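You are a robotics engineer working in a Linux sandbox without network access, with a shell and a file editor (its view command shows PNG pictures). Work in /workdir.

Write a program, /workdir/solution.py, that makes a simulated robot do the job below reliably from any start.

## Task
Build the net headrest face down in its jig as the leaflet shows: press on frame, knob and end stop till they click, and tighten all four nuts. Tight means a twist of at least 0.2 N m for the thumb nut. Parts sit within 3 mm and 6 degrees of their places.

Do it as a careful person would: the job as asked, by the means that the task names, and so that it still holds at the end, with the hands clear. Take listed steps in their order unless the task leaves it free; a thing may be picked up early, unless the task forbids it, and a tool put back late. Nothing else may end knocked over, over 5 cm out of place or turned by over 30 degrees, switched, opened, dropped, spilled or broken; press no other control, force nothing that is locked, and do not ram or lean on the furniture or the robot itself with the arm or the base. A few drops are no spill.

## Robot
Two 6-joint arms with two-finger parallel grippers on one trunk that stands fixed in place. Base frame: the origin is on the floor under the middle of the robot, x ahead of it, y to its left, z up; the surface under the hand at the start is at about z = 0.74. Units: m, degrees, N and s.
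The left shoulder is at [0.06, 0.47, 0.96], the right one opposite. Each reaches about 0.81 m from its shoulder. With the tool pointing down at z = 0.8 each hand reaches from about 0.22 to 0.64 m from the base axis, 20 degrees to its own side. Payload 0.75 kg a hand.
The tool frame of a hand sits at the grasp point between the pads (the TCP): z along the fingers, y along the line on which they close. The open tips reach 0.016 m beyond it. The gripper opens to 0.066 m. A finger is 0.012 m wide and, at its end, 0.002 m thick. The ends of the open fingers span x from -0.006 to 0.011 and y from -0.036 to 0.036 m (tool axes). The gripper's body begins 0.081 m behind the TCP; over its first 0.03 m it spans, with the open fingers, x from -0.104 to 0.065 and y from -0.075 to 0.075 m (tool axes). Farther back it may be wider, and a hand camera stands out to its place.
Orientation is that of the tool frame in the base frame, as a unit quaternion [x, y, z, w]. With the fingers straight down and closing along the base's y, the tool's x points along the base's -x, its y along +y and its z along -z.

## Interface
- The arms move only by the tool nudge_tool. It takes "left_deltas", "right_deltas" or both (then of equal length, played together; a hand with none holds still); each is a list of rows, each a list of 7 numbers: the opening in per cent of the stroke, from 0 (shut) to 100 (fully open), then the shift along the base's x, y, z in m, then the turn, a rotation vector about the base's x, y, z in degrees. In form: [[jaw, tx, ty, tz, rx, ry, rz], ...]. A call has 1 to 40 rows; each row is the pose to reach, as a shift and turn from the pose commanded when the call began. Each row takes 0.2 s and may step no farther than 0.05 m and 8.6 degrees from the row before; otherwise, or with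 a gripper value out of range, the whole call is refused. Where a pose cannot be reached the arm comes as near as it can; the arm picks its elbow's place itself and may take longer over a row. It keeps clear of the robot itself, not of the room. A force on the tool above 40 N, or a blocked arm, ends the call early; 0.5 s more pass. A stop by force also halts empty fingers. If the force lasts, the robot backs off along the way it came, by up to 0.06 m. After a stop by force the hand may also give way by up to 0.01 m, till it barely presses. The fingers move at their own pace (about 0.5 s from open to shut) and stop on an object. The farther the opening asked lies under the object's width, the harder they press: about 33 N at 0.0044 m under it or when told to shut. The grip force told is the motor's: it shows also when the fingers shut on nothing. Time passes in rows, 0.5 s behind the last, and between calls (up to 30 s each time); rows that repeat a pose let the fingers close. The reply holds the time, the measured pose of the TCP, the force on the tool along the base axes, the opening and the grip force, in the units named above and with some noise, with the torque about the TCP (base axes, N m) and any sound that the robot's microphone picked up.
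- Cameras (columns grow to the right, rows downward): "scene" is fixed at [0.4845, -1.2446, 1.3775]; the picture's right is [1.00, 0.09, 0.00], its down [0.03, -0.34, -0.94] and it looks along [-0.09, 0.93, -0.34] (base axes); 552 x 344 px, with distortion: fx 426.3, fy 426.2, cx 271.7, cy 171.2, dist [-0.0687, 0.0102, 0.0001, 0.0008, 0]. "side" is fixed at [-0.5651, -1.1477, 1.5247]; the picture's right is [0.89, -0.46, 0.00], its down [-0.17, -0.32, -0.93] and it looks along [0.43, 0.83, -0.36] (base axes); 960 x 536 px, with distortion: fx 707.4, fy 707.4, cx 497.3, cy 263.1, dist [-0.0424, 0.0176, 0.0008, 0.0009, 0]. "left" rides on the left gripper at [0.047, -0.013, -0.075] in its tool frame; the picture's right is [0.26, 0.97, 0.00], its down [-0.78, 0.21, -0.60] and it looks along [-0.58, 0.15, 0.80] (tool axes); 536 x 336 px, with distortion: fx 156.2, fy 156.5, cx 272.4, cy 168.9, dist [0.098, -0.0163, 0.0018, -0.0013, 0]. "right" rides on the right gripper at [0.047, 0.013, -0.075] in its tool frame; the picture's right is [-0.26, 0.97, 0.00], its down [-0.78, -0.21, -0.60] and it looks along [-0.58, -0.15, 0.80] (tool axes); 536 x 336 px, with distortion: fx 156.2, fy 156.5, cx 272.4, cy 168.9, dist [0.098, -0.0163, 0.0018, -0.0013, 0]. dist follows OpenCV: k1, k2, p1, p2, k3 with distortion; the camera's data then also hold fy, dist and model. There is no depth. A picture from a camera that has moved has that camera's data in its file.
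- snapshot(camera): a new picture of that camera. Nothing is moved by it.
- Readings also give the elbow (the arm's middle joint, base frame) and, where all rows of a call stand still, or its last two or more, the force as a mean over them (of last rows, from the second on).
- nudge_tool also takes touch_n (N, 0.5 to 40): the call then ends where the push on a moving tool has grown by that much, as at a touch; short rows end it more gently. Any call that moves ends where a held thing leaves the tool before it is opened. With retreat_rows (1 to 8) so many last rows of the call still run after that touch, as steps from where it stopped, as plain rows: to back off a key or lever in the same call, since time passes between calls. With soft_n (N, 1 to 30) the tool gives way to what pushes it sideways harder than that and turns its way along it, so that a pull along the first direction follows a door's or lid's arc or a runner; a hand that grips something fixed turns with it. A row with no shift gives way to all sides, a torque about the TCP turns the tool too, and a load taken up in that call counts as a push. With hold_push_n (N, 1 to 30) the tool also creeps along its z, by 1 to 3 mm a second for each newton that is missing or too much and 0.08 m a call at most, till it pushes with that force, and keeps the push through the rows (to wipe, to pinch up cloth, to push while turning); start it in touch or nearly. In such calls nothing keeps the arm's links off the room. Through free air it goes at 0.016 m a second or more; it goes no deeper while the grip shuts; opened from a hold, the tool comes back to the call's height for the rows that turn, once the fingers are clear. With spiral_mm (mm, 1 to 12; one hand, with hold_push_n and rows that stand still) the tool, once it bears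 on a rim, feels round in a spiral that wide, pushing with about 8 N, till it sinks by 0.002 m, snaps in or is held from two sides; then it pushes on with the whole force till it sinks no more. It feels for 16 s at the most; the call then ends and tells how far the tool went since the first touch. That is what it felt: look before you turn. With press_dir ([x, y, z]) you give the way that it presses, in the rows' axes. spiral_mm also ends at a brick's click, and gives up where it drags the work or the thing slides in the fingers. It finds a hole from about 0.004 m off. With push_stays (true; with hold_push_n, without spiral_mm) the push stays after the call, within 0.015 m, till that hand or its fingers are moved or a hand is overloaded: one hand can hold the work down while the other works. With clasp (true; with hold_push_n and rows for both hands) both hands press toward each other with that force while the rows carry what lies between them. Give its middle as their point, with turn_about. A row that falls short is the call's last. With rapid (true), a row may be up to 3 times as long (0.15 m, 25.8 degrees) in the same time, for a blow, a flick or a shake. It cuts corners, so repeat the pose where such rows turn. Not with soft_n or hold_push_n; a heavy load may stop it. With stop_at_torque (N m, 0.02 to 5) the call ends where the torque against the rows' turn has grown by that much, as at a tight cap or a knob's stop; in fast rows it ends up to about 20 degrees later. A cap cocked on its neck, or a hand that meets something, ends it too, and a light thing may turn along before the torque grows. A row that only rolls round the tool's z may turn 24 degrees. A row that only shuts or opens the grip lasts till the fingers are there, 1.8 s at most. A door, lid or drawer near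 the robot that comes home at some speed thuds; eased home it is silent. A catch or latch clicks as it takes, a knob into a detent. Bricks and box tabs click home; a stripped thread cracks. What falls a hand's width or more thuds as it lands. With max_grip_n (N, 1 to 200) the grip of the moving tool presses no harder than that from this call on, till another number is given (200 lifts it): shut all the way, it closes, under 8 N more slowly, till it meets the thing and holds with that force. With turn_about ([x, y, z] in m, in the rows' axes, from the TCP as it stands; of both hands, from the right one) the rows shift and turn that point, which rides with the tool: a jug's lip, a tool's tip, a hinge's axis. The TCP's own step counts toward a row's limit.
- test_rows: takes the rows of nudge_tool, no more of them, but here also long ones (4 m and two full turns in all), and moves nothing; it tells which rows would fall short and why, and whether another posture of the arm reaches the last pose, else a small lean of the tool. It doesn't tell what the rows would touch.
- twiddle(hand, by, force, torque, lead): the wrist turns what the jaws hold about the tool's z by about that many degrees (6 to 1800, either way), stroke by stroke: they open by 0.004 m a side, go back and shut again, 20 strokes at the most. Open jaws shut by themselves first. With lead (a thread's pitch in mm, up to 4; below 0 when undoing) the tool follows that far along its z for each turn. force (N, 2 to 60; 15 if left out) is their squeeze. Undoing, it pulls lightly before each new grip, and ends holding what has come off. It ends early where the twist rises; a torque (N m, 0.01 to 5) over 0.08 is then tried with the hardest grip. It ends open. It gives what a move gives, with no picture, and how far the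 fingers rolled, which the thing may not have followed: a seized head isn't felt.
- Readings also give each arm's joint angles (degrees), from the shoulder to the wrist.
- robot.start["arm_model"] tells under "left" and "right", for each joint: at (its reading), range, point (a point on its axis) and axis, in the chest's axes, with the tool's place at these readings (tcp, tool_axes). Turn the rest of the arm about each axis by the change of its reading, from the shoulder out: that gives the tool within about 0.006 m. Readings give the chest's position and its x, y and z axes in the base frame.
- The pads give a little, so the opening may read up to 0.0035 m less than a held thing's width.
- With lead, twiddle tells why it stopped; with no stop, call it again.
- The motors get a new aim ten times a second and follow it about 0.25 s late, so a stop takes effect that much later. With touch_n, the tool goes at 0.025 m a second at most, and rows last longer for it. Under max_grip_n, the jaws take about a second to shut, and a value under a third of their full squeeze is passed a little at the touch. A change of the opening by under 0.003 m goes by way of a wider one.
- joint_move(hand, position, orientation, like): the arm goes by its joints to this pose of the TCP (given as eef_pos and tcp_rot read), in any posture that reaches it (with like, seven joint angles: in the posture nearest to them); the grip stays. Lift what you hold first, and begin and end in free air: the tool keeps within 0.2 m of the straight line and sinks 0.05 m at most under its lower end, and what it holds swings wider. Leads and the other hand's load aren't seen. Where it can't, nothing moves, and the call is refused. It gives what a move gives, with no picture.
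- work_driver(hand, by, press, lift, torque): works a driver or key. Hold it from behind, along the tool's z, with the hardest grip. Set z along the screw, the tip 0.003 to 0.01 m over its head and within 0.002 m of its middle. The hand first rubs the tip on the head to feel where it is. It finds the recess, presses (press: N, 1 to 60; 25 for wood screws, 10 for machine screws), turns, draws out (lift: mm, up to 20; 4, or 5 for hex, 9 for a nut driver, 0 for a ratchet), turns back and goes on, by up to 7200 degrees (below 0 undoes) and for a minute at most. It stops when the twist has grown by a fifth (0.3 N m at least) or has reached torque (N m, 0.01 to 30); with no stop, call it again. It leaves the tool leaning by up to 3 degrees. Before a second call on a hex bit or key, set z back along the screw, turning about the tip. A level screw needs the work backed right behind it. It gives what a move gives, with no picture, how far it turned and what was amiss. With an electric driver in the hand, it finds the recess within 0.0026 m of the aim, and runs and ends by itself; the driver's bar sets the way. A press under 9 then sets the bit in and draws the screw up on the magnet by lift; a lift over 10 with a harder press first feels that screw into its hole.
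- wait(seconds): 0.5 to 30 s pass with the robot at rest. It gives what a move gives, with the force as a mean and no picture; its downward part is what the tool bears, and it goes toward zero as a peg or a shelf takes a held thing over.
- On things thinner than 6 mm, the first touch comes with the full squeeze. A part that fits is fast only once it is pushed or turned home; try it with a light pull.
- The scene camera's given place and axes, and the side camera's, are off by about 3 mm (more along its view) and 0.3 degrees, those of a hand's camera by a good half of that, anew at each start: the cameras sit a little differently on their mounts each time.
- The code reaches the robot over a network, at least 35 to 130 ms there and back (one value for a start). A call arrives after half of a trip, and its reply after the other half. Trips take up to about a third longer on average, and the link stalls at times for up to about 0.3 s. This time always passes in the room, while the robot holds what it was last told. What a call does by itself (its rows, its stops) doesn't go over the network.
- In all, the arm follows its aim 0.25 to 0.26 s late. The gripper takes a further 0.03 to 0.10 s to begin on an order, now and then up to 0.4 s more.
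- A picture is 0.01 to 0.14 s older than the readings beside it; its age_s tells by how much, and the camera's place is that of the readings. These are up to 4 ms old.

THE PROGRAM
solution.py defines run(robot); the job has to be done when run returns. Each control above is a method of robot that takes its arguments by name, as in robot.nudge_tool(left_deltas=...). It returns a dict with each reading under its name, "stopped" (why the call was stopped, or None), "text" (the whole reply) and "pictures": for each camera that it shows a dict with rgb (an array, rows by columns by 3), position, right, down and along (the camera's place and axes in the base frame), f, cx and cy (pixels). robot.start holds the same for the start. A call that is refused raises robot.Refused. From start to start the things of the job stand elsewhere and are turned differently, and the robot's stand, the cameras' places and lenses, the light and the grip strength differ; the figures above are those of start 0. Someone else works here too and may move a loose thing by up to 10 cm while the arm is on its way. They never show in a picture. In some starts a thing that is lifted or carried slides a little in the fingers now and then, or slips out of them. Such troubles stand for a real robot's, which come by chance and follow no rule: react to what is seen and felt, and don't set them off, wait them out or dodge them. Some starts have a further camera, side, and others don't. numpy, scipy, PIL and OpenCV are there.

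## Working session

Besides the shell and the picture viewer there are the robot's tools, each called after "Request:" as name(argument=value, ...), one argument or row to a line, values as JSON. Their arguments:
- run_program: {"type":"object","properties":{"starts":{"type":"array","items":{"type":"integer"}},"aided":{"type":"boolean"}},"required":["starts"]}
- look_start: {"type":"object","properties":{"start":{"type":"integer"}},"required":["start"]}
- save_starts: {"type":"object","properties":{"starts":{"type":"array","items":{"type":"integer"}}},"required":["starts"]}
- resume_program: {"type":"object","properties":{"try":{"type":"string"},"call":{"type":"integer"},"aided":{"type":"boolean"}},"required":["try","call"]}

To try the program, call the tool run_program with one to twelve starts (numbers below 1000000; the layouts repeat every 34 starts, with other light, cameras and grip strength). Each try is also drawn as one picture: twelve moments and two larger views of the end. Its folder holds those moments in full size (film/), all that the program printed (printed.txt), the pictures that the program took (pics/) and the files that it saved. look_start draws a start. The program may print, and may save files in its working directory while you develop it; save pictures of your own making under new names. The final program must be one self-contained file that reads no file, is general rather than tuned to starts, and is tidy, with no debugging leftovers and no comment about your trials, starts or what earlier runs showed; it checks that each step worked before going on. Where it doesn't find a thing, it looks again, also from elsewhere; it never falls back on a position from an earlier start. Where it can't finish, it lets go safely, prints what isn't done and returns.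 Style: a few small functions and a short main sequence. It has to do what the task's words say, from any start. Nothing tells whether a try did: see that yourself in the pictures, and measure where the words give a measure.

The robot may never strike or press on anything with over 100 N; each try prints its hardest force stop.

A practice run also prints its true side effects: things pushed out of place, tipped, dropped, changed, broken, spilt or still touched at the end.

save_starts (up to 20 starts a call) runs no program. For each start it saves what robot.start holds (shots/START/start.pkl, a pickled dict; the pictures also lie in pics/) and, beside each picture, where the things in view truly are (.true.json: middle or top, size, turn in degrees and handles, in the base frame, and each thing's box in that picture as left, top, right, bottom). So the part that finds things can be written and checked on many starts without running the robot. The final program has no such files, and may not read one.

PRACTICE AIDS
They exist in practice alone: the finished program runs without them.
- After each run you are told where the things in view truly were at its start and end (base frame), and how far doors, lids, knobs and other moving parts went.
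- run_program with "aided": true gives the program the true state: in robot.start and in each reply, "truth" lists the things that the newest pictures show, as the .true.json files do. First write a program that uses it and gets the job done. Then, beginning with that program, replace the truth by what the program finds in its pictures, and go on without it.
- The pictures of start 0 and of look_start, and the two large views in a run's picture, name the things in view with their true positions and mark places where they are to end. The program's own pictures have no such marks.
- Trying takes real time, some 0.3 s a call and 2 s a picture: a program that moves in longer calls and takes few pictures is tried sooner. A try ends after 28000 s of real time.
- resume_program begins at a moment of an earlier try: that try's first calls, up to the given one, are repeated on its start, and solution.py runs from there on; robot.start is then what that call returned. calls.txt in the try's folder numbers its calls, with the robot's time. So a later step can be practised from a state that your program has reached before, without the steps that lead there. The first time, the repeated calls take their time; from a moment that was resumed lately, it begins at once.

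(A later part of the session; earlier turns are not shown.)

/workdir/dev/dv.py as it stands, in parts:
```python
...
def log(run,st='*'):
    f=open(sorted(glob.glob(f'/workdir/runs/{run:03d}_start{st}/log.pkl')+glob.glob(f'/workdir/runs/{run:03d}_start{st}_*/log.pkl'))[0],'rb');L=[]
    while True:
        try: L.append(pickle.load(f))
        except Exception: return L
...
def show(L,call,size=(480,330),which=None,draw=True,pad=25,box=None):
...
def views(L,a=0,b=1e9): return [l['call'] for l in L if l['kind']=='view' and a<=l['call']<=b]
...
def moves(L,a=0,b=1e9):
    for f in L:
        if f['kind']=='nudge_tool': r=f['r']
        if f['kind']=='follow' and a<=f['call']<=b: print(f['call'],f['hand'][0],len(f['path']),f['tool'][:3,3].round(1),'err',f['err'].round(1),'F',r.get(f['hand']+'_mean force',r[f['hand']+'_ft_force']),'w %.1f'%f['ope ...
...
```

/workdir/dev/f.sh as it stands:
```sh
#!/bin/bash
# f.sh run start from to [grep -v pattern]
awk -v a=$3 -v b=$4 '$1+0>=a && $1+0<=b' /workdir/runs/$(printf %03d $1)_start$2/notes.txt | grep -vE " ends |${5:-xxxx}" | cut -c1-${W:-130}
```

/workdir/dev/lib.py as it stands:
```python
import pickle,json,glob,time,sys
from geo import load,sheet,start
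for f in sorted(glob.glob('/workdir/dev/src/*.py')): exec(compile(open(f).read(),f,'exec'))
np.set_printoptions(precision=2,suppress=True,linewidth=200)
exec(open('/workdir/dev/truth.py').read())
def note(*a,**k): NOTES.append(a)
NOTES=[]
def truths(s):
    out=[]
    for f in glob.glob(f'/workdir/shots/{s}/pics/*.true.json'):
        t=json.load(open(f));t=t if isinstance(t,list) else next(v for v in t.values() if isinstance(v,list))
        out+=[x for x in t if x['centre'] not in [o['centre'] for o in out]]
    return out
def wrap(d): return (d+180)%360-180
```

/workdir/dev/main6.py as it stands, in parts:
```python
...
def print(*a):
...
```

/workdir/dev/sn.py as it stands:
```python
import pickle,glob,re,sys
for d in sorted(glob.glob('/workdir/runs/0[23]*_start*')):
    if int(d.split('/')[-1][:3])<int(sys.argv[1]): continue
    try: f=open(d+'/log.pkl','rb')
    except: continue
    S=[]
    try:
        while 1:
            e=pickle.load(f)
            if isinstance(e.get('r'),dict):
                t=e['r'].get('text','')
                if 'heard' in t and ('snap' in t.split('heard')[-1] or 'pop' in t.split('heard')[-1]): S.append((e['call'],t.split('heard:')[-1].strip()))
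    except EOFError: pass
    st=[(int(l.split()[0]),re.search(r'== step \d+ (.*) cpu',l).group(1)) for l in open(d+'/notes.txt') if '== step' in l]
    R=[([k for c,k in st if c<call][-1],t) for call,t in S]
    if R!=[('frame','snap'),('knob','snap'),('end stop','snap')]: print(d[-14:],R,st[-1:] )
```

Request:
run_program(
  starts=[168,169,170,171,172,173,174,175,176,177,164,166],
  aided=true,
)

```text
start 168: the program ran to its end; ended at 3397 s after 1290 calls; force stops 0; side effects: none; picture: runs/035_start168/film.png
truly, at the start (base frame, m): net panel middle [0.545, 0.273, 0.751], turned -9.0 degrees; neck cushion middle [0.583, -0.254, 0.751], turned 0.0 degrees; tilt pawl middle [0.457, -0.102, 0.747], turned -15.0 degrees; collar saddle middle [0.544, -0.189, 0.77], turned 6.0 degrees; lift pawl middle [0.33, 0.013, 0.746], turned -68.0 degrees; headrest post middle [0.533, -0.375, 0.752], turned -90.0 degrees; collar cover middle [0.341, -0.371, 0.746], turned -180.0 degrees; pivot liner middle [0.447, -0.176, 0.748], turned -3.0 degrees; pivot clamp middle [0.451, 0.112, 0.747], turned -107.0 degrees; pivot liner middle [0.445, -0.238, 0.748], turned 73.0 degrees; pivot clamp middle [0.376, 0.124, 0.747], turned -91.0 degrees; headrest frame middle [0.511, 0.446, 0.769], turned -6.0 degrees; coat knob middle [0.33, 0.071, 0.754], turned -11.0 degrees; end stop middle [0.393, -0.267, 0.747], turned -49.0 degrees; thumb nut middle [0.322, 0.205, 0.747], turned -173.0 degrees; thumb nut middle [0.352, -0.11, 0.747], turned -170.0 degrees
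truly, at the end (base frame, m): net panel middle [0.58, 0.02, 0.761], turned -90.0 degrees; neck cushion middle [0.552, 0.021, 0.763], turned 89.0 degrees; tilt pawl middle [0.558, 0.02, 0.79], turned 89.0 degrees; collar saddle middle [0.43, 0.02, 0.826], turned 89.0 degrees; lift pawl middle [0.429, 0.02, 0.81], turned -90.0 degrees; headrest post middle [0.447, 0.019, 0.813], turned -91.0 degrees; collar cover middle [0.43, 0.02, 0.839], turned 89.0 degrees; pivot liner middle [0.538, 0.06, 0.791], turned 90.0 degrees; pivot clamp middle [0.538, 0.072, 0.805], turned 89.0 degrees; pivot liner middle [0.537, -0.02, 0.791], turned 90.0 degrees; pivot clamp middle [0.537, -0.033, 0.805], turned -89.0 degrees; headrest frame middle [0.58, 0.02, 0.795], turned -90.0 degrees; coat knob middle [0.487, 0.019, 0.846], turned -52.0 degrees; end stop middle [0.359, 0.02, 0.84], turned -51.0 degrees; thumb nut middle [0.43, 0.06, 0.852], turned -155.0 degrees; thumb nut middle [0.43, -0.02, 0.852], turned -16.0 degrees
239 686s TROUBLE the tilt pawl isn't where it was
283 783s TROUBLE the tilt pawl doesn't sit right
308 881s TROUBLE the fingers missed the tilt pawl
373 1077s TROUBLE the tilt pawl has slid too far in the fingers
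728 1893s TROUBLE the right arm was held up (stopped in row 23 (right hand): the held thing left the tool; the com
1289 3390s ALL DONE

start 169: the program ran to its end; ended at 3381 s after 1418 calls; force stops 0; side effects: none; picture: runs/035_start169/film.png
truly, at the start (base frame, m): net panel middle [0.449, 0.249, 0.751], turned -2.0 degrees; neck cushion middle [0.496, -0.271, 0.751], turned 4.0 degrees; tilt pawl middle [0.245, -0.184, 0.747], turned 35.0 degrees; collar saddle middle [0.515, -0.194, 0.771], turned -3.0 degrees; lift pawl middle [0.34, -0.286, 0.746], turned -95.0 degrees; headrest post middle [0.433, -0.375, 0.752], turned -90.0 degrees; collar cover middle [0.34, -0.205, 0.746], turned -9.0 degrees; pivot liner middle [0.243, -0.393, 0.748], turned 95.0 degrees; pivot clamp middle [0.289, -0.091, 0.746], turned -16.0 degrees; pivot liner middle [0.204, 0.215, 0.748], turned -44.0 degrees; pivot clamp middle [0.288, 0.144, 0.747], turned -74.0 degrees; headrest frame middle [0.37, 0.463, 0.769], turned -32.0 degrees; coat knob middle [0.28, 0.299, 0.754], turned -22.0 degrees; end stop middle [0.283, -0.365, 0.747], turned -178.0 degrees; thumb nut middle [0.212, -0.108, 0.747], turned -18.0 degrees; thumb nut middle [0.23, 0.134, 0.747], turned -24.0 degrees
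truly, at the end (base frame, m): net panel middle [0.48, 0.02, 0.761], turned -91.0 degrees; neck cushion middle [0.453, 0.02, 0.763], turned -91.0 degrees; tilt pawl middle [0.459, 0.02, 0.79], turned -91.0 degrees; collar saddle middle [0.33, 0.02, 0.826], turned 89.0 degrees; headrest post middle [0.347, 0.02, 0.813], turned -90.0 degrees; collar cover middle [0.33, 0.02, 0.839], turned 89.0 degrees; pivot liner middle [0.438, -0.019, 0.791], turned -90.0 degrees; pivot clamp middle [0.438, -0.032, 0.805], turned -90.0 degrees; pivot liner middle [0.438, 0.061, 0.791], turned -91.0 degrees; pivot clamp middle [0.438, 0.073, 0.805], turned 88.0 degrees; headrest frame middle [0.48, 0.02, 0.795], turned -91.0 degrees; coat knob middle [0.388, 0.02, 0.846], turned -122.0 degrees; end stop middle [0.26, 0.021, 0.84], turned -78.0 degrees; thumb nut middle [0.33, -0.02, 0.852], turned 99.0 degrees; thumb nut middle [0.439, 0.085, 0.819], turned -5.0 degrees; thumb nut middle [0.437, -0.043, 0.819], turned -8.0 degrees
163 384s TROUBLE the cushion doesn't go into its place
248 576s TROUBLE the cushion doesn't go into its place
336 737s TROUBLE the cushion doesn't go into its place
414 876s TROUBLE the cushion doesn't go into its place
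527 1119s TROUBLE the cushion doesn't go into its place
644 1372s TROUBLE the cushion doesn't go into its place
1417 3375s ALL DONE

start 170: the program ran to its end; ended at 2238 s after 867 calls; force stops 0; side effects: none; picture: runs/035_start170/film.png
truly, at the start (base frame, m): net panel middle [0.517, 0.246, 0.751], turned 175.0 degrees; neck cushion middle [0.587, -0.334, 0.751], turned 6.0 degrees; tilt pawl middle [0.453, -0.32, 0.747], turned -170.0 degrees; collar saddle middle [0.567, -0.22, 0.77], turned -177.0 degrees; lift pawl middle [0.375, -0.315, 0.746], turned -100.0 degrees; headrest post middle [0.483, -0.425, 0.752], turned -90.0 degrees; collar cover middle [0.34, -0.241, 0.746], turned 6.0 degrees; pivot liner middle [0.299, -0.144, 0.748], turned 83.0 degrees; pivot clamp middle [0.401, 0.102, 0.747], turned -97.0 degrees; pivot liner middle [0.28, -0.098, 0.748], turned -54.0 degrees; pivot clamp middle [0.349, 0.095, 0.746], turned -94.0 degrees; headrest frame middle [0.55, 0.426, 0.769], turned 170.0 degrees; coat knob middle [0.309, 0.165, 0.754], turned 44.0 degrees; end stop middle [0.325, -0.395, 0.747], turned 102.0 degrees; thumb nut middle [0.272, 0.11, 0.747], turned 143.0 degrees; thumb nut middle [0.404, -0.111, 0.747], turned 82.0 degrees
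truly, at the end (base frame, m): net panel middle [0.559, -0.032, 0.767], turned -97.0 degrees; neck cushion middle [0.53, -0.028, 0.767], turned 83.0 degrees; tilt pawl middle [0.535, -0.029, 0.794], turned -97.0 degrees; collar saddle middle [0.38, -0.029, 0.827], turned 90.0 degrees; lift pawl middle [0.38, -0.029, 0.81], turned -91.0 degrees; headrest post middle [0.417, -0.029, 0.814], turned -90.0 degrees; collar cover middle [0.34, -0.241, 0.746], turned 6.0 degrees; pivot liner middle [0.509, -0.066, 0.793], turned -94.0 degrees; pivot clamp middle [0.506, -0.079, 0.807], turned -93.0 degrees; pivot liner middle [0.517, 0.013, 0.798], turned -97.0 degrees; pivot clamp middle [0.487, 0.013, 0.757], turned 84.0 degrees; headrest frame middle [0.556, -0.032, 0.801], turned -97.0 degrees; coat knob middle [0.309, 0.165, 0.754], turned 44.0 degrees; end stop middle [0.325, -0.395, 0.747], turned 102.0 degrees; thumb nut middle [0.272, 0.11, 0.747], turned 143.0 degrees; thumb nut middle [0.404, -0.111, 0.747], turned 82.0 degrees
198 529s TROUBLE the net panel doesn't go into its place
419 1012s TROUBLE the lift pawl isn't where it was
530 1240s TROUBLE the left arm doesn't reach
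599 1400s TROUBLE the clamp doesn't go into its place
647 1538s TROUBLE the clamp doesn't sit right
764 1916s TROUBLE the clamp isn't to be seen
867 2237s TROUBLE the clamp isn't to be seen
867 2237s 'dev stop'

start 171: the program ran to its end; ended at 2667 s after 1019 calls; force stops 0; side effects: none; picture: runs/035_start171/film.png
truly, at the start (base frame, m): net panel middle [0.513, 0.188, 0.751], turned -178.0 degrees; neck cushion middle [0.506, -0.34, 0.751], turned -2.0 degrees; tilt pawl middle [0.318, -0.426, 0.747], turned -80.0 degrees; collar saddle middle [0.523, -0.256, 0.77], turned 13.0 degrees; lift pawl middle [0.356, -0.323, 0.746], turned -87.0 degrees; headrest post middle [0.483, -0.425, 0.752], turned -90.0 degrees; collar cover middle [0.39, -0.236, 0.746], turned 177.0 degrees; pivot liner middle [0.643, -0.237, 0.748], turned 107.0 degrees; pivot clamp middle [0.316, 0.103, 0.746], turned 69.0 degrees; pivot liner middle [0.265, -0.111, 0.748], turned 63.0 degrees; pivot clamp middle [0.28, -0.223, 0.746], turned -147.0 degrees; headrest frame middle [0.593, 0.408, 0.769], turned 24.0 degrees; coat knob middle [0.276, 0.255, 0.754], turned 124.0 degrees; end stop middle [0.281, -0.339, 0.747], turned -32.0 degrees; thumb nut middle [0.359, 0.293, 0.747], turned -16.0 degrees; thumb nut middle [0.312, -0.046, 0.747], turned -173.0 degrees
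truly, at the end (base frame, m): net panel middle [0.531, -0.03, 0.761], turned -90.0 degrees; neck cushion middle [0.503, -0.031, 0.763], turned -90.0 degrees; tilt pawl middle [0.509, -0.03, 0.79], turned 91.0 degrees; collar saddle middle [0.38, -0.031, 0.826], turned 90.0 degrees; lift pawl middle [0.382, -0.031, 0.81], turned 90.0 degrees; headrest post middle [0.398, -0.03, 0.813], turned -91.0 degrees; collar cover middle [0.38, -0.03, 0.839], turned 89.0 degrees; pivot liner middle [0.489, 0.01, 0.791], turned -90.0 degrees; pivot clamp middle [0.489, 0.022, 0.805], turned 88.0 degrees; pivot liner middle [0.488, -0.071, 0.791], turned -90.0 degrees; pivot clamp middle [0.488, -0.082, 0.805], turned -90.0 degrees; headrest frame middle [0.531, -0.03, 0.795], turned -90.0 degrees; coat knob middle [0.438, -0.031, 0.846], turned -138.0 degrees; end stop middle [0.31, -0.029, 0.84], turned -172.0 degrees; thumb nut middle [0.489, 0.034, 0.819], turned 125.0 degrees; thumb nut middle [0.38, -0.071, 0.852], turned 147.0 degrees
131 321s TROUBLE the net panel doesn't go into its place
1018 2661s ALL DONE

start 172: the program ran to its end; ended at 2607 s after 1105 calls; force stops 0; side effects: none; picture: runs/035_start172/film.png
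truly, at the start (base frame, m): net panel middle [0.556, 0.202, 0.751], turned 5.0 degrees; neck cushion middle [0.59, -0.328, 0.751], turned -2.0 degrees; tilt pawl middle [0.422, -0.085, 0.747], turned 159.0 degrees; collar saddle middle [0.66, -0.21, 0.77], turned -171.0 degrees; lift pawl middle [0.411, -0.469, 0.746], turned -99.0 degrees; headrest post middle [0.583, -0.425, 0.752], turned -90.0 degrees; collar cover middle [0.449, -0.179, 0.746], turned 5.0 degrees; pivot liner middle [0.382, -0.293, 0.748], turned -86.0 degrees; pivot clamp middle [0.498, 0.079, 0.746], turned -58.0 degrees; pivot liner middle [0.567, -0.232, 0.748], turned -72.0 degrees; pivot clamp middle [0.394, 0.057, 0.746], turned -176.0 degrees; headrest frame middle [0.61, 0.41, 0.769], turned 30.0 degrees; coat knob middle [0.387, 0.129, 0.754], turned -81.0 degrees; end stop middle [0.43, -0.236, 0.747], turned -76.0 degrees; thumb nut middle [0.426, -0.005, 0.747], turned -26.0 degrees; thumb nut middle [0.687, -0.277, 0.747], turned 136.0 degrees
truly, at the end (base frame, m): net panel middle [0.63, -0.03, 0.761], turned -90.0 degrees; neck cushion middle [0.603, -0.03, 0.763], turned 89.0 degrees; tilt pawl middle [0.609, -0.03, 0.79], turned 89.0 degrees; collar saddle middle [0.48, -0.029, 0.826], turned -90.0 degrees; lift pawl middle [0.48, -0.03, 0.81], turned 90.0 degrees; headrest post middle [0.498, -0.029, 0.813], turned -91.0 degrees; collar cover middle [0.48, -0.029, 0.839], turned 90.0 degrees; pivot liner middle [0.588, -0.069, 0.791], turned 90.0 degrees; pivot clamp middle [0.589, 0.022, 0.805], turned 89.0 degrees; pivot liner middle [0.588, 0.01, 0.791], turned -90.0 degrees; pivot clamp middle [0.588, -0.082, 0.805], turned -90.0 degrees; headrest frame middle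 [0.63, -0.03, 0.795], turned -90.0 degrees; coat knob middle [0.538, -0.03, 0.846], turned -105.0 degrees; end stop middle [0.41, -0.028, 0.84], turned -76.0 degrees; thumb nut middle [0.48, -0.069, 0.852], turned -73.0 degrees; thumb nut middle [0.48, 0.011, 0.852], turned 137.0 degrees
1104 2600s ALL DONE

start 173: the program ran to its end; ended at 3159 s after 1320 calls; force stops 0; side effects: none; picture: runs/035_start173/film.png
truly, at the start (base frame, m): net panel middle [0.537, 0.209, 0.751], turned 2.0 degrees; neck cushion middle [0.62, -0.333, 0.751], turned -3.0 degrees; tilt pawl middle [0.443, -0.408, 0.747], turned -23.0 degrees; collar saddle middle [0.654, -0.246, 0.771], turned 11.0 degrees; lift pawl middle [0.472, -0.333, 0.746], turned -80.0 degrees; headrest post middle [0.583, -0.425, 0.752], turned -90.0 degrees; collar cover middle [0.518, -0.233, 0.746], turned -23.0 degrees; pivot liner middle [0.424, -0.244, 0.748], turned 95.0 degrees; pivot clamp middle [0.511, 0.064, 0.746], turned -24.0 degrees; pivot liner middle [0.371, -0.139, 0.748], turned -58.0 degrees; pivot clamp middle [0.397, 0.101, 0.747], turned -69.0 degrees; headrest frame middle [0.553, 0.414, 0.769], turned 32.0 degrees; coat knob middle [0.362, 0.304, 0.754], turned -57.0 degrees; end stop middle [0.387, -0.429, 0.747], turned 34.0 degrees; thumb nut middle [0.401, -0.023, 0.747], turned -171.0 degrees; thumb nut middle [0.376, 0.034, 0.747], turned -139.0 degrees
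truly, at the end (base frame, m): net panel middle [0.63, -0.029, 0.761], turned -90.0 degrees; neck cushion middle [0.602, -0.03, 0.763], turned 90.0 degrees; tilt pawl middle [0.608, -0.029, 0.79], turned 89.0 degrees; collar saddle middle [0.48, -0.029, 0.826], turned 89.0 degrees; lift pawl middle [0.481, -0.029, 0.81], turned 89.0 degrees; headrest post middle [0.498, -0.029, 0.813], turned -91.0 degrees; collar cover middle [0.48, -0.03, 0.839], turned 89.0 degrees; pivot liner middle [0.589, 0.011, 0.791], turned 89.0 degrees; pivot clamp middle [0.587, -0.082, 0.805], turned -91.0 degrees; pivot liner middle [0.588, -0.068, 0.791], turned -91.0 degrees; pivot clamp middle [0.589, 0.024, 0.805], turned 89.0 degrees; headrest frame middle [0.63, -0.029, 0.795], turned -91.0 degrees; coat knob middle [0.538, -0.03, 0.846], turned -120.0 degrees; end stop middle [0.41, -0.028, 0.84], turned -28.0 degrees; thumb nut middle [0.481, 0.011, 0.852], turned -177.0 degrees; thumb nut middle [0.589, 0.035, 0.819], turned -64.0 degrees
136 347s TROUBLE the right arm was held up (stopped in row 10 (right hand): the held thing left the tool; the com
439 1100s TROUBLE the liner doesn't go into its place
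1319 3153s ALL DONE

start 174: the program ran to its end; ended at 2472 s after 967 calls; force stops 0; side effects: none; picture: runs/035_start174/film.png
truly, at the start (base frame, m): net panel middle [0.52, 0.385, 0.751], turned 2.0 degrees; neck cushion middle [0.574, -0.159, 0.751], turned 3.0 degrees; tilt pawl middle [0.387, -0.329, 0.747], turned -78.0 degrees; collar saddle middle [0.649, -0.093, 0.77], turned 1.0 degrees; lift pawl middle [0.38, -0.156, 0.746], turned -87.0 degrees; headrest post middle [0.533, -0.275, 0.752], turned -90.0 degrees; collar cover middle [0.426, -0.095, 0.746], turned -5.0 degrees; pivot liner middle [0.423, 0.024, 0.748], turned 15.0 degrees; pivot clamp middle [0.346, 0.059, 0.746], turned -85.0 degrees; pivot liner middle [0.318, -0.352, 0.748], turned 49.0 degrees; pivot clamp middle [0.446, 0.28, 0.746], turned -107.0 degrees; headrest frame middle [0.519, 0.594, 0.769], turned -3.0 degrees; coat knob middle [0.382, 0.237, 0.754], turned 78.0 degrees; end stop middle [0.455, -0.184, 0.747], turned 16.0 degrees; thumb nut middle [0.328, 0.204, 0.747], turned -167.0 degrees; thumb nut middle [0.303, -0.158, 0.747], turned -92.0 degrees
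truly, at the end (base frame, m): net panel middle [0.58, 0.12, 0.761], turned -91.0 degrees; neck cushion middle [0.553, 0.119, 0.763], turned -91.0 degrees; tilt pawl middle [0.559, 0.119, 0.79], turned 90.0 degrees; collar saddle middle [0.43, 0.12, 0.826], turned 89.0 degrees; lift pawl middle [0.431, 0.12, 0.81], turned -91.0 degrees; headrest post middle [0.447, 0.12, 0.813], turned -91.0 degrees; collar cover middle [0.431, 0.12, 0.839], turned 89.0 degrees; pivot liner middle [0.537, 0.08, 0.791], turned -91.0 degrees; pivot clamp middle [0.538, 0.172, 0.805], turned 88.0 degrees; pivot liner middle [0.538, 0.16, 0.791], turned -91.0 degrees; pivot clamp middle [0.537, 0.067, 0.805], turned -90.0 degrees; headrest frame middle [0.58, 0.12, 0.795], turned -91.0 degrees; coat knob middle [0.488, 0.12, 0.846], turned 57.0 degrees; end stop middle [0.36, 0.122, 0.84], turned 75.0 degrees; thumb nut middle [0.43, 0.08, 0.852], turned 99.0 degrees; thumb nut middle [0.431, 0.16, 0.852], turned 170.0 degrees
79 262s TROUBLE the net panel isn't where it was
966 2464s ALL DONE

start 175: the program ran to its end; ended at 2307 s after 899 calls; force stops 0; side effects: none; picture: runs/035_start175/film.png
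truly, at the start (base frame, m): net panel middle [0.534, 0.27, 0.751], turned -5.0 degrees; neck cushion middle [0.532, -0.27, 0.751], turned 169.0 degrees; tilt pawl middle [0.485, -0.178, 0.747], turned -122.0 degrees; collar saddle middle [0.637, -0.171, 0.771], turned -4.0 degrees; lift pawl middle [0.343, -0.109, 0.746], turned 92.0 degrees; headrest post middle [0.483, -0.375, 0.752], turned -90.0 degrees; collar cover middle [0.338, -0.192, 0.746], turned -5.0 degrees; pivot liner middle [0.344, -0.396, 0.748], turned -92.0 degrees; pivot clamp middle [0.339, 0.246, 0.746], turned 129.0 degrees; pivot liner middle [0.268, -0.084, 0.748], turned -56.0 degrees; pivot clamp middle [0.287, 0.033, 0.746], turned -140.0 degrees; headrest frame middle [0.501, 0.464, 0.769], turned 14.0 degrees; coat knob middle [0.339, 0.165, 0.754], turned 81.0 degrees; end stop middle [0.328, -0.456, 0.747], turned 123.0 degrees; thumb nut middle [0.271, 0.265, 0.747], turned 21.0 degrees; thumb nut middle [0.327, -0.35, 0.747], turned -68.0 degrees
truly, at the end (base frame, m): net panel middle [0.531, 0.02, 0.761], turned -90.0 degrees; neck cushion middle [0.504, 0.02, 0.763], turned -90.0 degrees; tilt pawl middle [0.509, 0.019, 0.79], turned -91.0 degrees; collar saddle middle [0.38, 0.02, 0.826], turned 89.0 degrees; lift pawl middle [0.379, 0.02, 0.81], turned 89.0 degrees; headrest post middle [0.398, 0.02, 0.813], turned -91.0 degrees; collar cover middle [0.38, 0.021, 0.839], turned 88.0 degrees; pivot liner middle [0.489, 0.06, 0.791], turned -90.0 degrees; pivot clamp middle [0.489, 0.073, 0.805], turned 88.0 degrees; pivot liner middle [0.488, -0.02, 0.791], turned -91.0 degrees; pivot clamp middle [0.488, -0.032, 0.805], turned -89.0 degrees; headrest frame middle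 [0.531, 0.02, 0.795], turned -90.0 degrees; coat knob middle [0.438, 0.02, 0.846], turned 80.0 degrees; end stop middle [0.31, 0.021, 0.84], turned 3.0 degrees; thumb nut middle [0.489, 0.084, 0.819], turned 71.0 degrees; thumb nut middle [0.38, -0.02, 0.852], turned -106.0 degrees
898 2301s ALL DONE

start 176: the program ran to its end; ended at 2473 s after 918 calls; force stops 0; side effects: none; picture: runs/035_start176/film.png
truly, at the start (base frame, m): net panel middle [0.455, 0.309, 0.751], turned -3.0 degrees; neck cushion middle [0.506, -0.219, 0.751], turned 164.0 degrees; tilt pawl middle [0.223, -0.294, 0.747], turned 20.0 degrees; collar saddle middle [0.536, -0.131, 0.771], turned 18.0 degrees; lift pawl middle [0.36, -0.221, 0.746], turned -44.0 degrees; headrest post middle [0.433, -0.325, 0.752], turned -90.0 degrees; collar cover middle [0.331, -0.111, 0.746], turned 11.0 degrees; pivot liner middle [0.257, -0.027, 0.748], turned -57.0 degrees; pivot clamp middle [0.252, 0.087, 0.746], turned 89.0 degrees; pivot liner middle [0.247, -0.381, 0.748], turned -7.0 degrees; pivot clamp middle [0.251, 0.149, 0.746], turned -6.0 degrees; headrest frame middle [0.525, 0.519, 0.769], turned 27.0 degrees; coat knob middle [0.235, 0.327, 0.754], turned -179.0 degrees; end stop middle [0.286, -0.23, 0.747], turned -54.0 degrees; thumb nut middle [0.305, -0.012, 0.747], turned 76.0 degrees; thumb nut middle [0.238, -0.106, 0.747], turned 66.0 degrees
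truly, at the end (base frame, m): net panel middle [0.48, 0.071, 0.761], turned -90.0 degrees; neck cushion middle [0.451, 0.071, 0.763], turned -90.0 degrees; tilt pawl middle [0.459, 0.071, 0.79], turned -91.0 degrees; collar saddle middle [0.33, 0.07, 0.826], turned 90.0 degrees; lift pawl middle [0.331, 0.07, 0.81], turned 90.0 degrees; headrest post middle [0.348, 0.07, 0.813], turned -90.0 degrees; collar cover middle [0.331, 0.07, 0.839], turned -90.0 degrees; pivot liner middle [0.438, 0.031, 0.791], turned 90.0 degrees; pivot clamp middle [0.438, 0.019, 0.805], turned -91.0 degrees; pivot liner middle [0.438, 0.111, 0.791], turned 90.0 degrees; pivot clamp middle [0.439, 0.124, 0.805], turned 88.0 degrees; headrest frame middle [0.48, 0.071, 0.795], turned -91.0 degrees; coat knob middle [0.388, 0.07, 0.846], turned -18.0 degrees; end stop middle [0.26, 0.071, 0.84], turned -55.0 degrees; thumb nut middle [0.439, 0.135, 0.819], turned -5.0 degrees; thumb nut middle [0.33, 0.03, 0.852], turned 162.0 degrees
279 703s TROUBLE the right arm was held up (stopped in row 7 (right hand): the held thing left the tool; the comm
917 2466s ALL DONE

start 177: the program ran to its end; ended at 3779 s after 1506 calls; force stops 0; side effects: none; picture: runs/035_start177/film.png
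truly, at the start (base frame, m): net panel middle [0.562, 0.213, 0.751], turned 0.0 degrees; neck cushion middle [0.634, -0.321, 0.751], turned 1.0 degrees; tilt pawl middle [0.495, -0.555, 0.747], turned -92.0 degrees; collar saddle middle [0.676, -0.227, 0.77], turned 37.0 degrees; lift pawl middle [0.411, -0.423, 0.746], turned 16.0 degrees; headrest post middle [0.583, -0.425, 0.752], turned -90.0 degrees; collar cover middle [0.49, -0.242, 0.746], turned 33.0 degrees; pivot liner middle [0.367, -0.252, 0.748], turned -52.0 degrees; pivot clamp middle [0.366, 0.082, 0.746], turned -3.0 degrees; pivot liner middle [0.371, -0.155, 0.748], turned 162.0 degrees; pivot clamp middle [0.421, 0.034, 0.746], turned -90.0 degrees; headrest frame middle [0.499, 0.398, 0.769], turned 157.0 degrees; coat knob middle [0.494, -0.105, 0.754], turned -118.0 degrees; end stop middle [0.42, -0.337, 0.747], turned 57.0 degrees; thumb nut middle [0.473, 0.086, 0.747], turned 49.0 degrees; thumb nut middle [0.367, 0.019, 0.747], turned -99.0 degrees
truly, at the end (base frame, m): net panel middle [0.63, -0.03, 0.761], turned -91.0 degrees; neck cushion middle [0.6, -0.031, 0.763], turned 90.0 degrees; tilt pawl middle [0.609, -0.03, 0.79], turned 90.0 degrees; collar saddle middle [0.48, -0.029, 0.826], turned 89.0 degrees; lift pawl middle [0.479, -0.03, 0.81], turned 89.0 degrees; headrest post middle [0.497, -0.029, 0.813], turned -91.0 degrees; collar cover middle [0.48, -0.029, 0.839], turned -91.0 degrees; pivot liner middle [0.588, -0.07, 0.791], turned 89.0 degrees; pivot clamp middle [0.588, -0.081, 0.805], turned -90.0 degrees; pivot liner middle [0.588, 0.01, 0.791], turned -91.0 degrees; pivot clamp middle [0.588, 0.023, 0.805], turned 89.0 degrees; headrest frame middle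 [0.63, -0.03, 0.795], turned -90.0 degrees; coat knob middle [0.538, -0.03, 0.846], turned -160.0 degrees; end stop middle [0.41, -0.028, 0.84], turned 57.0 degrees; thumb nut middle [0.589, 0.034, 0.819], turned 158.0 degrees; thumb nut middle [0.479, -0.069, 0.852], turned -168.0 degrees
262 653s TROUBLE the tilt pawl doesn't sit right
343 901s TROUBLE the tilt pawl doesn't sit right
451 1160s TROUBLE the tilt pawl has slid too far in the fingers
513 1319s TROUBLE the tilt pawl doesn't sit right
1505 3772s ALL DONE

start 164: the program ran to its end; ended at 2316 s after 885 calls; force stops 0; side effects: none; picture: runs/035_start164/film.png
truly, at the start (base frame, m): net panel middle [0.48, 0.2, 0.751], turned 7.0 degrees; neck cushion middle [0.57, -0.322, 0.751], turned 16.0 degrees; tilt pawl middle [0.438, -0.156, 0.747], turned 144.0 degrees; collar saddle middle [0.572, -0.22, 0.77], turned -153.0 degrees; lift pawl middle [0.327, -0.384, 0.746], turned 177.0 degrees; headrest post middle [0.483, -0.425, 0.752], turned -90.0 degrees; collar cover middle [0.355, -0.246, 0.746], turned -131.0 degrees; pivot liner middle [0.635, -0.125, 0.748], turned -43.0 degrees; pivot clamp middle [0.309, -0.039, 0.746], turned -180.0 degrees; pivot liner middle [0.322, -0.488, 0.748], turned 60.0 degrees; pivot clamp middle [0.281, 0.258, 0.746], turned -128.0 degrees; headrest frame middle [0.531, 0.419, 0.769], turned -147.0 degrees; coat knob middle [0.325, 0.072, 0.754], turned -107.0 degrees; end stop middle [0.254, -0.241, 0.747], turned -115.0 degrees; thumb nut middle [0.267, 0.02, 0.747], turned -140.0 degrees; thumb nut middle [0.297, -0.122, 0.747], turned -9.0 degrees
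truly, at the end (base frame, m): net panel middle [0.53, -0.03, 0.761], turned -90.0 degrees; neck cushion middle [0.503, -0.029, 0.763], turned 90.0 degrees; tilt pawl middle [0.509, -0.03, 0.79], turned -89.0 degrees; collar saddle middle [0.38, -0.029, 0.826], turned -90.0 degrees; lift pawl middle [0.381, -0.03, 0.81], turned -91.0 degrees; headrest post middle [0.398, -0.029, 0.813], turned -90.0 degrees; collar cover middle [0.38, -0.03, 0.839], turned -90.0 degrees; pivot liner middle [0.488, 0.011, 0.791], turned -90.0 degrees; pivot clamp middle [0.488, -0.082, 0.805], turned -89.0 degrees; pivot liner middle [0.488, -0.069, 0.791], turned -90.0 degrees; pivot clamp middle [0.488, 0.023, 0.805], turned 90.0 degrees; headrest frame middle [0.53, -0.03, 0.795], turned -90.0 degrees; coat knob middle [0.438, -0.029, 0.846], turned 113.0 degrees; thumb nut middle [0.38, -0.069, 0.852], turned -125.0 degrees; thumb nut middle [0.488, -0.093, 0.819], turned -171.0 degrees; thumb nut middle [0.489, 0.035, 0.819], turned -33.0 degrees
295 676s TROUBLE the clamp isn't where it was
884 2310s ALL DONE

start 166: the program ran to its end; ended at 2269 s after 895 calls; force stops 0; side effects: none; picture: runs/035_start166/film.png
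truly, at the start (base frame, m): net panel middle [0.512, 0.263, 0.751], turned 0.0 degrees; neck cushion middle [0.58, -0.289, 0.751], turned -2.0 degrees; tilt pawl middle [0.532, -0.228, 0.747], turned -29.0 degrees; collar saddle middle [0.663, -0.185, 0.77], turned -116.0 degrees; lift pawl middle [0.378, -0.439, 0.746], turned 88.0 degrees; headrest post middle [0.533, -0.375, 0.752], turned -90.0 degrees; collar cover middle [0.434, -0.198, 0.746], turned -8.0 degrees; pivot liner middle [0.416, 0.175, 0.748], turned 102.0 degrees; pivot clamp middle [0.404, 0.119, 0.746], turned 179.0 degrees; pivot liner middle [0.345, -0.126, 0.748], turned -80.0 degrees; pivot clamp middle [0.327, 0.118, 0.746], turned 110.0 degrees; headrest frame middle [0.509, 0.43, 0.769], turned 4.0 degrees; coat knob middle [0.324, 0.421, 0.754], turned 84.0 degrees; end stop middle [0.407, -0.135, 0.747], turned -112.0 degrees; thumb nut middle [0.438, -0.084, 0.747], turned -149.0 degrees; thumb nut middle [0.579, -0.187, 0.747], turned -77.0 degrees
truly, at the end (base frame, m): net panel middle [0.58, 0.02, 0.761], turned -90.0 degrees; neck cushion middle [0.552, 0.02, 0.763], turned 89.0 degrees; tilt pawl middle [0.558, 0.02, 0.79], turned 90.0 degrees; collar saddle middle [0.43, 0.02, 0.826], turned -91.0 degrees; lift pawl middle [0.431, 0.02, 0.81], turned -91.0 degrees; headrest post middle [0.448, 0.02, 0.813], turned -91.0 degrees; collar cover middle [0.43, 0.02, 0.839], turned 90.0 degrees; pivot liner middle [0.539, 0.06, 0.791], turned -91.0 degrees; pivot clamp middle [0.539, 0.072, 0.805], turned 89.0 degrees; pivot liner middle [0.538, -0.02, 0.791], turned 89.0 degrees; pivot clamp middle [0.538, -0.032, 0.805], turned -91.0 degrees; headrest frame middle [0.58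, 0.02, 0.795], turned -90.0 degrees; coat knob middle [0.489, 0.02, 0.846], turned -46.0 degrees; end stop middle [0.361, 0.022, 0.84], turned -112.0 degrees; thumb nut middle [0.538, -0.044, 0.819], turned -166.0 degrees; thumb nut middle [0.431, 0.06, 0.852], turned -25.0 degrees
894 2262s ALL DONE
```

```bash
cd /workdir/dev; cp -r src src_035; python sn.py 35 | cut -c1-200; cat > tr.py <<'P'
from dv import *
def trace(run,st,names,a=0,b=1e9,tol=1.6):
    L=log(run,st);S=[l for l in L if l['kind']=='survey'];J=np.r_[np.array([t for t in S[0]['truth'] if t['name']=='headrest post'][0]['centre'][:2])*1e3+[47,395],740];last={}
    for l in L:
        if l['kind']=='snapshot' and a<=l['call']<=b:
            for t in l['r'].get('truth') or []:
                if t['name'] in names:
                    v=np.r_[np.array(t['centre'])*1e3-J,t['yaw'],t['tilt']]
                    if t['name'] not in last or np.abs(v-last[t['name']]).max()>tol: last[t['name']]=v;print(l['call'],t['name'],v.round(0))
if __name__=='__main__': trace(int(sys.argv[1]),sys.argv[2],sys.argv[3].split(','),*map(float,sys.argv[4:]))
P
python tr.py 35 170 "net panel" 220 ; grep "== step\|TROUBLE\|plan " ../runs/035_start170/notes.txt | cut -c1-140 | head -50
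```

```text
s/035_start170 [('frame', 'snap')] [(867, 'clamp')]
220 net panel [-108.  281.   11.  165.    0.]
226 net panel [-109.  284.   38.  165.    1.]
228 net panel [ -2.  -1.  59. -90.   2.]
230 net panel [  1.  -2.  45. -90.   2.]
232 net panel [  0.   1.  35. -90.   2.]
235 net panel [  1.  -5.  26. -90.   2.]
237 net panel [  1.   1.  38. -89.   2.]
240 net panel [  0.  -1.  22. -90.   1.]
530 net panel [  8.  -1.  37. -95.  10.]
533 net panel [ 13.  -1.  27. -97.   5.]
587 net panel [ 17.  -1.  27. -97.   5.]
592 net panel [ 22.  -2.  27. -98.   6.]
594 net panel [ 24.  -1.  27. -96.   5.]
599 net panel [ 26.  -2.  27. -97.   5.]
639 net panel [ 29.  -2.  27. -97.   5.]
37 114s == step 0 net panel cpu 5
129 420s plan net panel left 5.13 [-53.7 6.3 22.9] [90.0 -8.0 -156.0] [0.0 0.0 10.0]
198 529s TROUBLE the net panel doesn't go into its place
198 529s == step 0 net panel cpu 72
216 583s plan net panel left 2.52 [-52.4 26.3 21.9] [90.0 0.0 -156.0] [0.0 0.0 10.0]
243 631s == step 1 cushion cpu 93
243 631s plan cushion right 1.94 [0.0 6.3 24.9] [90.0 0.0 -156.0] [-28.7 0.0 12.3]
267 680s == step 2 frame cpu 96
267 680s plan frame left 0.20 [-34.9 3.2 19.6] [90.0 0.0 -172.0] [-65.2 379.1 0.0]
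283 719s plan frame left 1.55 [-34.9 22.6 19.5] [90.0 0.0 -148.0] [0.0 0.0 26.0]
305 757s == step 3 tilt pawl cpu 103
305 757s plan tilt pawl right 0.91 [6.3 0.0 21.9] [-0.0 0.0 -156.0] [-21.3 0.0 43.3]
334 825s == step 4 liner cpu 107
334 825s plan liner right 0.35 [0.0 3.2 22.1] [90.0 0.0 -172.0] [-42.1 -40.1 43.3]
363 893s == step 5 liner cpu 111
363 893s plan liner right 1.08 [0.0 6.3 22.4] [90.0 0.0 -156.0] [-42.1 40.1 43.3]
392 958s == step 6 saddle cpu 116
392 958s plan saddle right 0.09 [0.0 -11.8 24.6] [90.0 0.0 -172.0] [-149.8 0.0 56.3]
415 1003s == step 7 lift pawl cpu 121
415 1003s plan lift pawl right 0.38 [38.2 0.0 19.4] [-0.0 0.0 -164.0] [-149.8 0.0 64.3]
419 1012s TROUBLE the lift pawl isn't where it was
419 1012s == step 7 lift pawl cpu 123
423 1020s plan lift pawl right 0.78 [38.2 0.0 19.4] [-0.0 0.0 -164.0] [-149.8 0.0 64.3]
445 1061s == step 8 post cpu 132
445 1061s plan post right 0.95 [-60.5 0.0 48.5] [-0.0 0.0 180.0] [-42.1 0.0 46.2]
468 1101s == step 9 clamp cpu 136
468 1101s plan clamp left 2.07 [-0.0 3.5 21.0] [90.0 0.0 156.0] [-246.9 -106.1 0.0]
485 1145s plan clamp right 0.22 [0.0 10.2 19.1] [90.0 0.0 -172.0] [-42.1 -52.3 59.0]
516 1214s == step 10 clamp cpu 151
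516 1214s plan clamp left 3.06 [0.0 10.2 19.1] [90.0 0.0 -172.0] [-42.1 52.3 59.0]
530 1240s TROUBLE the left arm doesn't reach
530 1240s == step 10 clamp cpu 154
550 1310s plan clamp left 0.83 [0.0 13.3 19.4] [90.0 0.0 -156.0] [-42.1 52.3 59.0]
599 1400s TROUBLE the clamp doesn't go into its place
599 1400s == step 10 clamp cpu 182
617 1456s plan clamp left 1.35 [0.0 8.9 20.5] [-90.0 0.0 164.0] [-42.1 52.3 59.0]
647 1538s TROUBLE the clamp doesn't sit right
647 1538s == step 10 clamp cpu 206
764 1916s TROUBLE the clamp isn't to be seen
764 1916s == step 10 clamp cpu 265
867 2237s TROUBLE the clamp isn't to be seen
867 2237s == step 10 clamp cpu 310
```

```bash
cd /workdir/dev; W=150 ./f.sh 35 169 90 165 | head -60; grep "plan cushion" ../runs/035_start169/notes.txt | cut -c1-140
```

```text
91 266s held [-0.9 0.6 1.4 1.7 2.0 0.3] 0.70 [-3.9 0.6 2.0 2.2 2.2 0.4] 0.77
91 266s down [0.9 -1.8 1.9 -2.1 -0.7 0.1] 0.00 0
94 270s rest [0.6 0.7 1.4 -2.2 -0.5 0.2] 0.76
94 270s truth [1.0 -61.0 27.0] 0.00 2 [10.0 44.0]
94 270s == step 1 cushion cpu 38
94 270s plan cushion right 1.81 [0.0 4.7 24.9] [90.0 0.0 -164.0] [-28.7 0.0 12.3]
98 288s seen [0.6 0.5 0.6 -0.0 0.0 -0.1] 0.94
100 291s seen [0.1 0.1 1.6 0.0 0.0 0.1] 0.93
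102 292s seen [-0.9 -0.0 1.3 0.1 -0.1 0.0] 0.93
103 294s at grip [0.1 0.1 0.2 0.0 0.0 0.2]
104 296s width 26.90 28.00 [-0.0 -0.2 -0.3 -0.0 -0.1 0.2]
106 298s held [0.2 0.2 -0.9 0.0 0.3 0.2] 0.93 [0.3 0.2 -1.0 -0.2 0.4 0.1] 0.93
109 308s held [1.1 0.2 -1.1 0.4 0.0 0.3] 0.89 [2.0 0.2 -1.3 0.3 -0.3 0.2] 0.90
111 310s held [1.1 0.1 -1.1 0.4 0.1 0.2] 0.90 [2.0 0.2 -1.3 0.2 -0.2 0.2] 0.91
113 312s held [1.0 0.1 -1.1 0.4 0.0 0.2] 0.91 [1.8 0.2 -1.3 0.2 -0.2 0.1] 0.92
114 315s in [0.0 0.0] [2.0 2.7 15.4 0.5 -0.3 0.2] 13.70
116 317s held [1.1 0.1 -1.1 0.4 0.3 0.2] 0.91 [2.0 0.1 -1.3 0.2 0.0 0.1] 0.93
117 319s in [-0.3 0.3] [3.2 4.0 15.3 0.8 -0.4 0.1] 13.70
119 321s held [1.0 0.0 -1.2 0.3 0.5 0.2] 0.92 [1.9 0.1 -1.4 0.1 0.3 0.1] 0.93
120 323s in [0.1 -0.6] [3.2 3.1 15.7 0.8 -0.8 0.3] 13.70
122 325s held [1.1 0.0 -1.1 0.4 0.5 0.2] 0.91 [2.0 0.1 -1.3 0.3 0.2 0.1] 0.93
123 327s in [0.5 0.6] [3.8 3.5 16.2 0.8 -0.5 -0.3] 13.70
125 329s held [1.0 0.0 -1.2 0.4 0.5 0.2] 0.92 [1.8 0.1 -1.4 0.2 0.3 0.1] 0.94
126 331s in [0.0 0.0] [0.9 2.3 16.0 0.6 -0.4 0.1] 13.70
128 333s held [1.0 -0.0 -1.2 0.5 0.6 0.2] 0.93 [1.8 0.1 -1.4 0.3 0.4 0.1] 0.94
129 336s in [0.8 -0.5] [3.4 0.4 12.7 0.6 0.1 -0.4] 13.70
131 338s held [1.3 -0.0 -1.3 0.7 3.7 -0.0] 0.93 [2.1 0.1 -1.6 0.5 3.7 -0.1] 0.94
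132 340s in [-0.3 1.1] [1.9 5.4 14.8 1.0 -0.3 -0.2] 13.70
134 342s held [1.2 -0.0 -1.3 0.7 3.8 -0.0] 0.94 [1.9 0.1 -1.6 0.5 3.8 -0.1] 0.95
135 344s in [-0.5 -1.1] [0.7 1.1 14.1 0.5 -0.3 0.0] 13.70
137 346s held [1.4 -0.0 -1.3 0.8 5.0 -0.2] 0.93 [2.0 0.0 -1.6 0.6 5.1 -0.2] 0.95
138 348s in [0.0 0.0] [1.6 3.3 15.1 0.6 -0.5 0.4] 13.70
140 350s held [-1.0 0.2 -3.3 0.2 3.5 -0.7] 0.77 [2.0 0.0 -1.7 0.5 5.6 -0.3] 0.96
141 352s in [-1.2 0.5] [0.3 3.5 15.6 0.7 -0.1 -0.0] 13.70
143 354s held [0.3 -0.0 0.0 0.2 1.4 -0.1] 0.96 [0.4 -0.0 0.0 0.3 1.4 -0.1] 0.96
144 357s in [0.6 -1.3] [2.9 1.2 15.1 0.8 -0.4 0.1] 13.70
146 358s held [0.3 -0.0 -0.0 0.2 1.4 -0.1] 0.96 [0.4 -0.0 -0.0 0.2 1.4 -0.1] 0.96
147 361s in [0.4 1.4] [3.6 3.7 16.4 0.6 -0.6 -0.3] 13.70
149 363s held [0.4 -0.0 0.0 0.3 1.4 -0.0] 0.96 [0.7 -0.0 -0.0 0.3 1.3 -0.0] 0.96
150 365s in [0.0 0.0] [2.3 1.8 13.4 0.5 -0.0 -0.4] 13.70
152 367s held [0.6 -0.1 -0.0 0.4 4.1 -0.2] 0.96 [0.9 -0.0 -0.1 0.3 4.2 -0.2] 0.96
153 370s in [1.6 -0.4] [2.7 2.1 14.2 0.6 -0.4 0.3] 13.70
155 372s held [0.6 -0.1 -0.0 0.4 4.1 -0.2] 0.96 [0.9 -0.0 -0.2 0.3 4.2 -0.2] 0.96
156 374s in [-1.0 1.4] [0.4 3.4 13.2 0.6 -0.1 0.2] 13.70
158 376s held [0.7 -0.0 -0.0 0.4 5.0 -0.3] 0.96 [0.9 0.0 -0.2 0.2 5.1 -0.4] 0.96
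159 378s in [-0.2 -1.7] [0.1 0.5 12.7 0.8 -0.1 -0.2] 13.70
161 380s held [-0.9 0.2 -1.1 0.0 4.1 -0.7] 0.78 [0.7 -0.0 0.0 0.3 5.8 -0.4] 0.96
161 380s down [0.2 -0.1 12.9 1.5 -0.4 0.3] 6 0
163 384s held [0.2 -0.0 -0.1 0.1 0.1 0.0] 0.96 [0.6 -0.0 -0.1 0.1 -0.0 -0.0] 0.96
163 384s down [4.3 4.2 19.0 2.0 -0.9 2.1] 6 0
163 384s TROUBLE the cushion doesn't go into its place
163 384s truth [-24.0 2.0 40.0] 180.00 5 [23.0 57.0]
163 384s == step 1 cushion cpu 44
94 270s plan cushion right 1.81 [0.0 4.7 24.9] [90.0 0.0 -164.0] [-28.7 0.0 12.3]
185 468s plan cushion right 2.07 [0.0 7.6 24.5] [90.0 0.0 -148.0] [-28.7 0.0 12.3]
266 635s plan cushion right 2.43 [-0.0 -1.9 26.0] [90.0 0.0 164.0] [-28.7 0.0 12.3]
354 788s plan cushion right 3.11 [0.0 28.2 24.6] [90.0 0.0 -172.0] [-28.7 0.0 12.3]
432 936s plan cushion right 0.58 [0.0 4.7 24.9] [90.0 0.0 -164.0] [-75.9 -463.1 0.0]
459 1013s plan cushion right 3.80 [0.0 31.3 24.9] [90.0 0.0 -156.0] [-28.7 0.0 12.3]
545 1173s plan cushion right 0.21 [0.0 1.5 24.0] [90.0 0.0 180.0] [-75.9 -463.1 0.0]
572 1264s plan cushion right 4.12 [0.0 53.2 24.6] [90.0 0.0 -172.0] [-28.7 0.0 12.3]
662 1429s plan cushion right 3.38 [-0.0 -3.5 26.5] [90.0 0.0 156.0] [-28.7 0.0 12.3]
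```

```bash
cd /workdir/dev; W=170 ./f.sh 35 170 516 536 | head -30; python - <<'P'
from dv import *
L=log(35,170)
moves(L,522,537)
V=views(L,523,534);print(V)
a=[show(L,c,(536,336)) for c in V[-4:]]
cv2.imwrite('m.png',np.vstack([np.hstack(a[:2]),np.hstack(a[2:])])[...,::-1])
P
python tr.py 35 170 "net panel,headrest frame,headrest post" 510 540
```

```text
516 1214s rest [0.3 -0.4 0.2 -1.3 0.4 0.3] 0.65
516 1214s truth [-41.0 -53.0 65.0] 1.00 0 [59.0 72.0]
516 1214s truth [-181.0 125.0 6.0] -4.00 0 [0.0 13.0]
516 1214s == step 10 clamp cpu 151
516 1214s plan clamp left 3.06 [0.0 10.2 19.1] [90.0 0.0 -172.0] [-42.1 52.3 59.0]
518 1220s seen [-0.5 -0.6 -0.8 0.1 0.0 -0.3] 0.57
520 1222s seen [0.6 -0.7 -1.2 0.0 0.0 0.3] 0.61
522 1224s seen [0.1 0.4 -1.3 0.1 0.1 -0.1] 0.64
523 1226s at grip [-0.1 -0.2 0.9 -0.1 -0.2 0.2]
524 1228s width 25.40 26.00 [-0.2 0.0 0.5 -0.0 -0.2 0.2]
526 1230s held [-0.6 0.6 0.0 1.3 0.8 0.3] 0.57 [-0.6 0.6 0.0 1.8 0.9 0.4] 0.57
528 1237s held [-0.6 0.6 -0.9 1.5 -0.1 0.1] 0.73 [-0.5 0.5 -1.1 2.2 0.1 0.2] 0.74
530 1240s held [-0.5 0.5 -0.8 1.8 0.2 0.1] 0.71 [-0.5 0.5 -0.9 2.5 0.2 0.3] 0.72
530 1240s TROUBLE the left arm doesn't reach
530 1240s truth [-29.0 -54.0 86.0] -7.00 12 [74.0 97.0]
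530 1240s truth [-35.0 65.0 107.0] 181.00 2 [99.0 114.0]
530 1240s == step 10 clamp cpu 154
533 1250s held [-0.7 0.6 -0.3 1.3 1.6 0.2] 0.78 [-0.6 0.5 -0.3 1.9 1.8 0.3] 0.79
523 l 3 [-181.2  113.6   18.7] err [-0.1 -0.2  0.9 -0.1 -0.2  0.2] F [0.2, -1.4, 3.2] w 45.9
525 l 4 [-179.7  112.9   48.1] err [ 1.6 -0.9 -0.2  0.  -0.2  0.4] F [1.4, -0.9, -4.6] w 25.4
527 l 26 [-74.4  94.8  59.5] err [-0.   1.6 -6.5  0.5  0.2  0.2] F [1.4, -2.2, 0.6] w 25.4
529 l 10 [-33.8  74.5 118.6] err [ 7.  12.9  4.   1.1  0.6  1.7] F [-4.3, 9.0, 13.0] w 25.4
531 l 4 [-52.5  83.9 125.3] err [-14.4   5.5 -27.    3.4   4.2  -0.7] F [6.8, -5.9, -4.0] w 25.4
532 l 26 [-137.9  152.1   39.5] err [-4.4 -3.9  0.7 -0.7 -0.6 -0.5] F [0.2, -0.9, 1.7] w 25.4
534 l 4 [-135.1  155.1   19.4] err [-1.7 -0.5  0.9 -0.2 -0.2 -0. ] F [-4.4, 5.0, 2.3] w 25.4
536 l 5 [-134.3  153.5   61. ] err [-0.7 -0.5  1.6 -0.2 -0.3 -0.1] F [0.7, 1.2, -5.2] w 33.4
537 l 23 [-259.2  500.   301.3] err [-0.2 -0.9 -0.3 -0.  -0.4 -0.4] F [4.77, -0.37, 2.11] w 33.4
[526, 528, 530, 533]
511 net panel [  0.   0.  21. -90.   0.]
511 headrest post [-132.    1.   73.  -90.    0.]
511 headrest frame [  0.   0.  55. -90.   0.]
530 net panel [  8.  -1.  37. -95.  10.]
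530 headrest post [-119.    0.   83.  -91.   10.]
530 headrest frame [ 13.  -3.  70. -95.  10.]
533 net panel [ 13.  -1.  27. -97.   5.]
533 headrest post [-128.    1.   74.  -89.    1.]
533 headrest frame [ 10.  -1.  60. -97.   5.]
```

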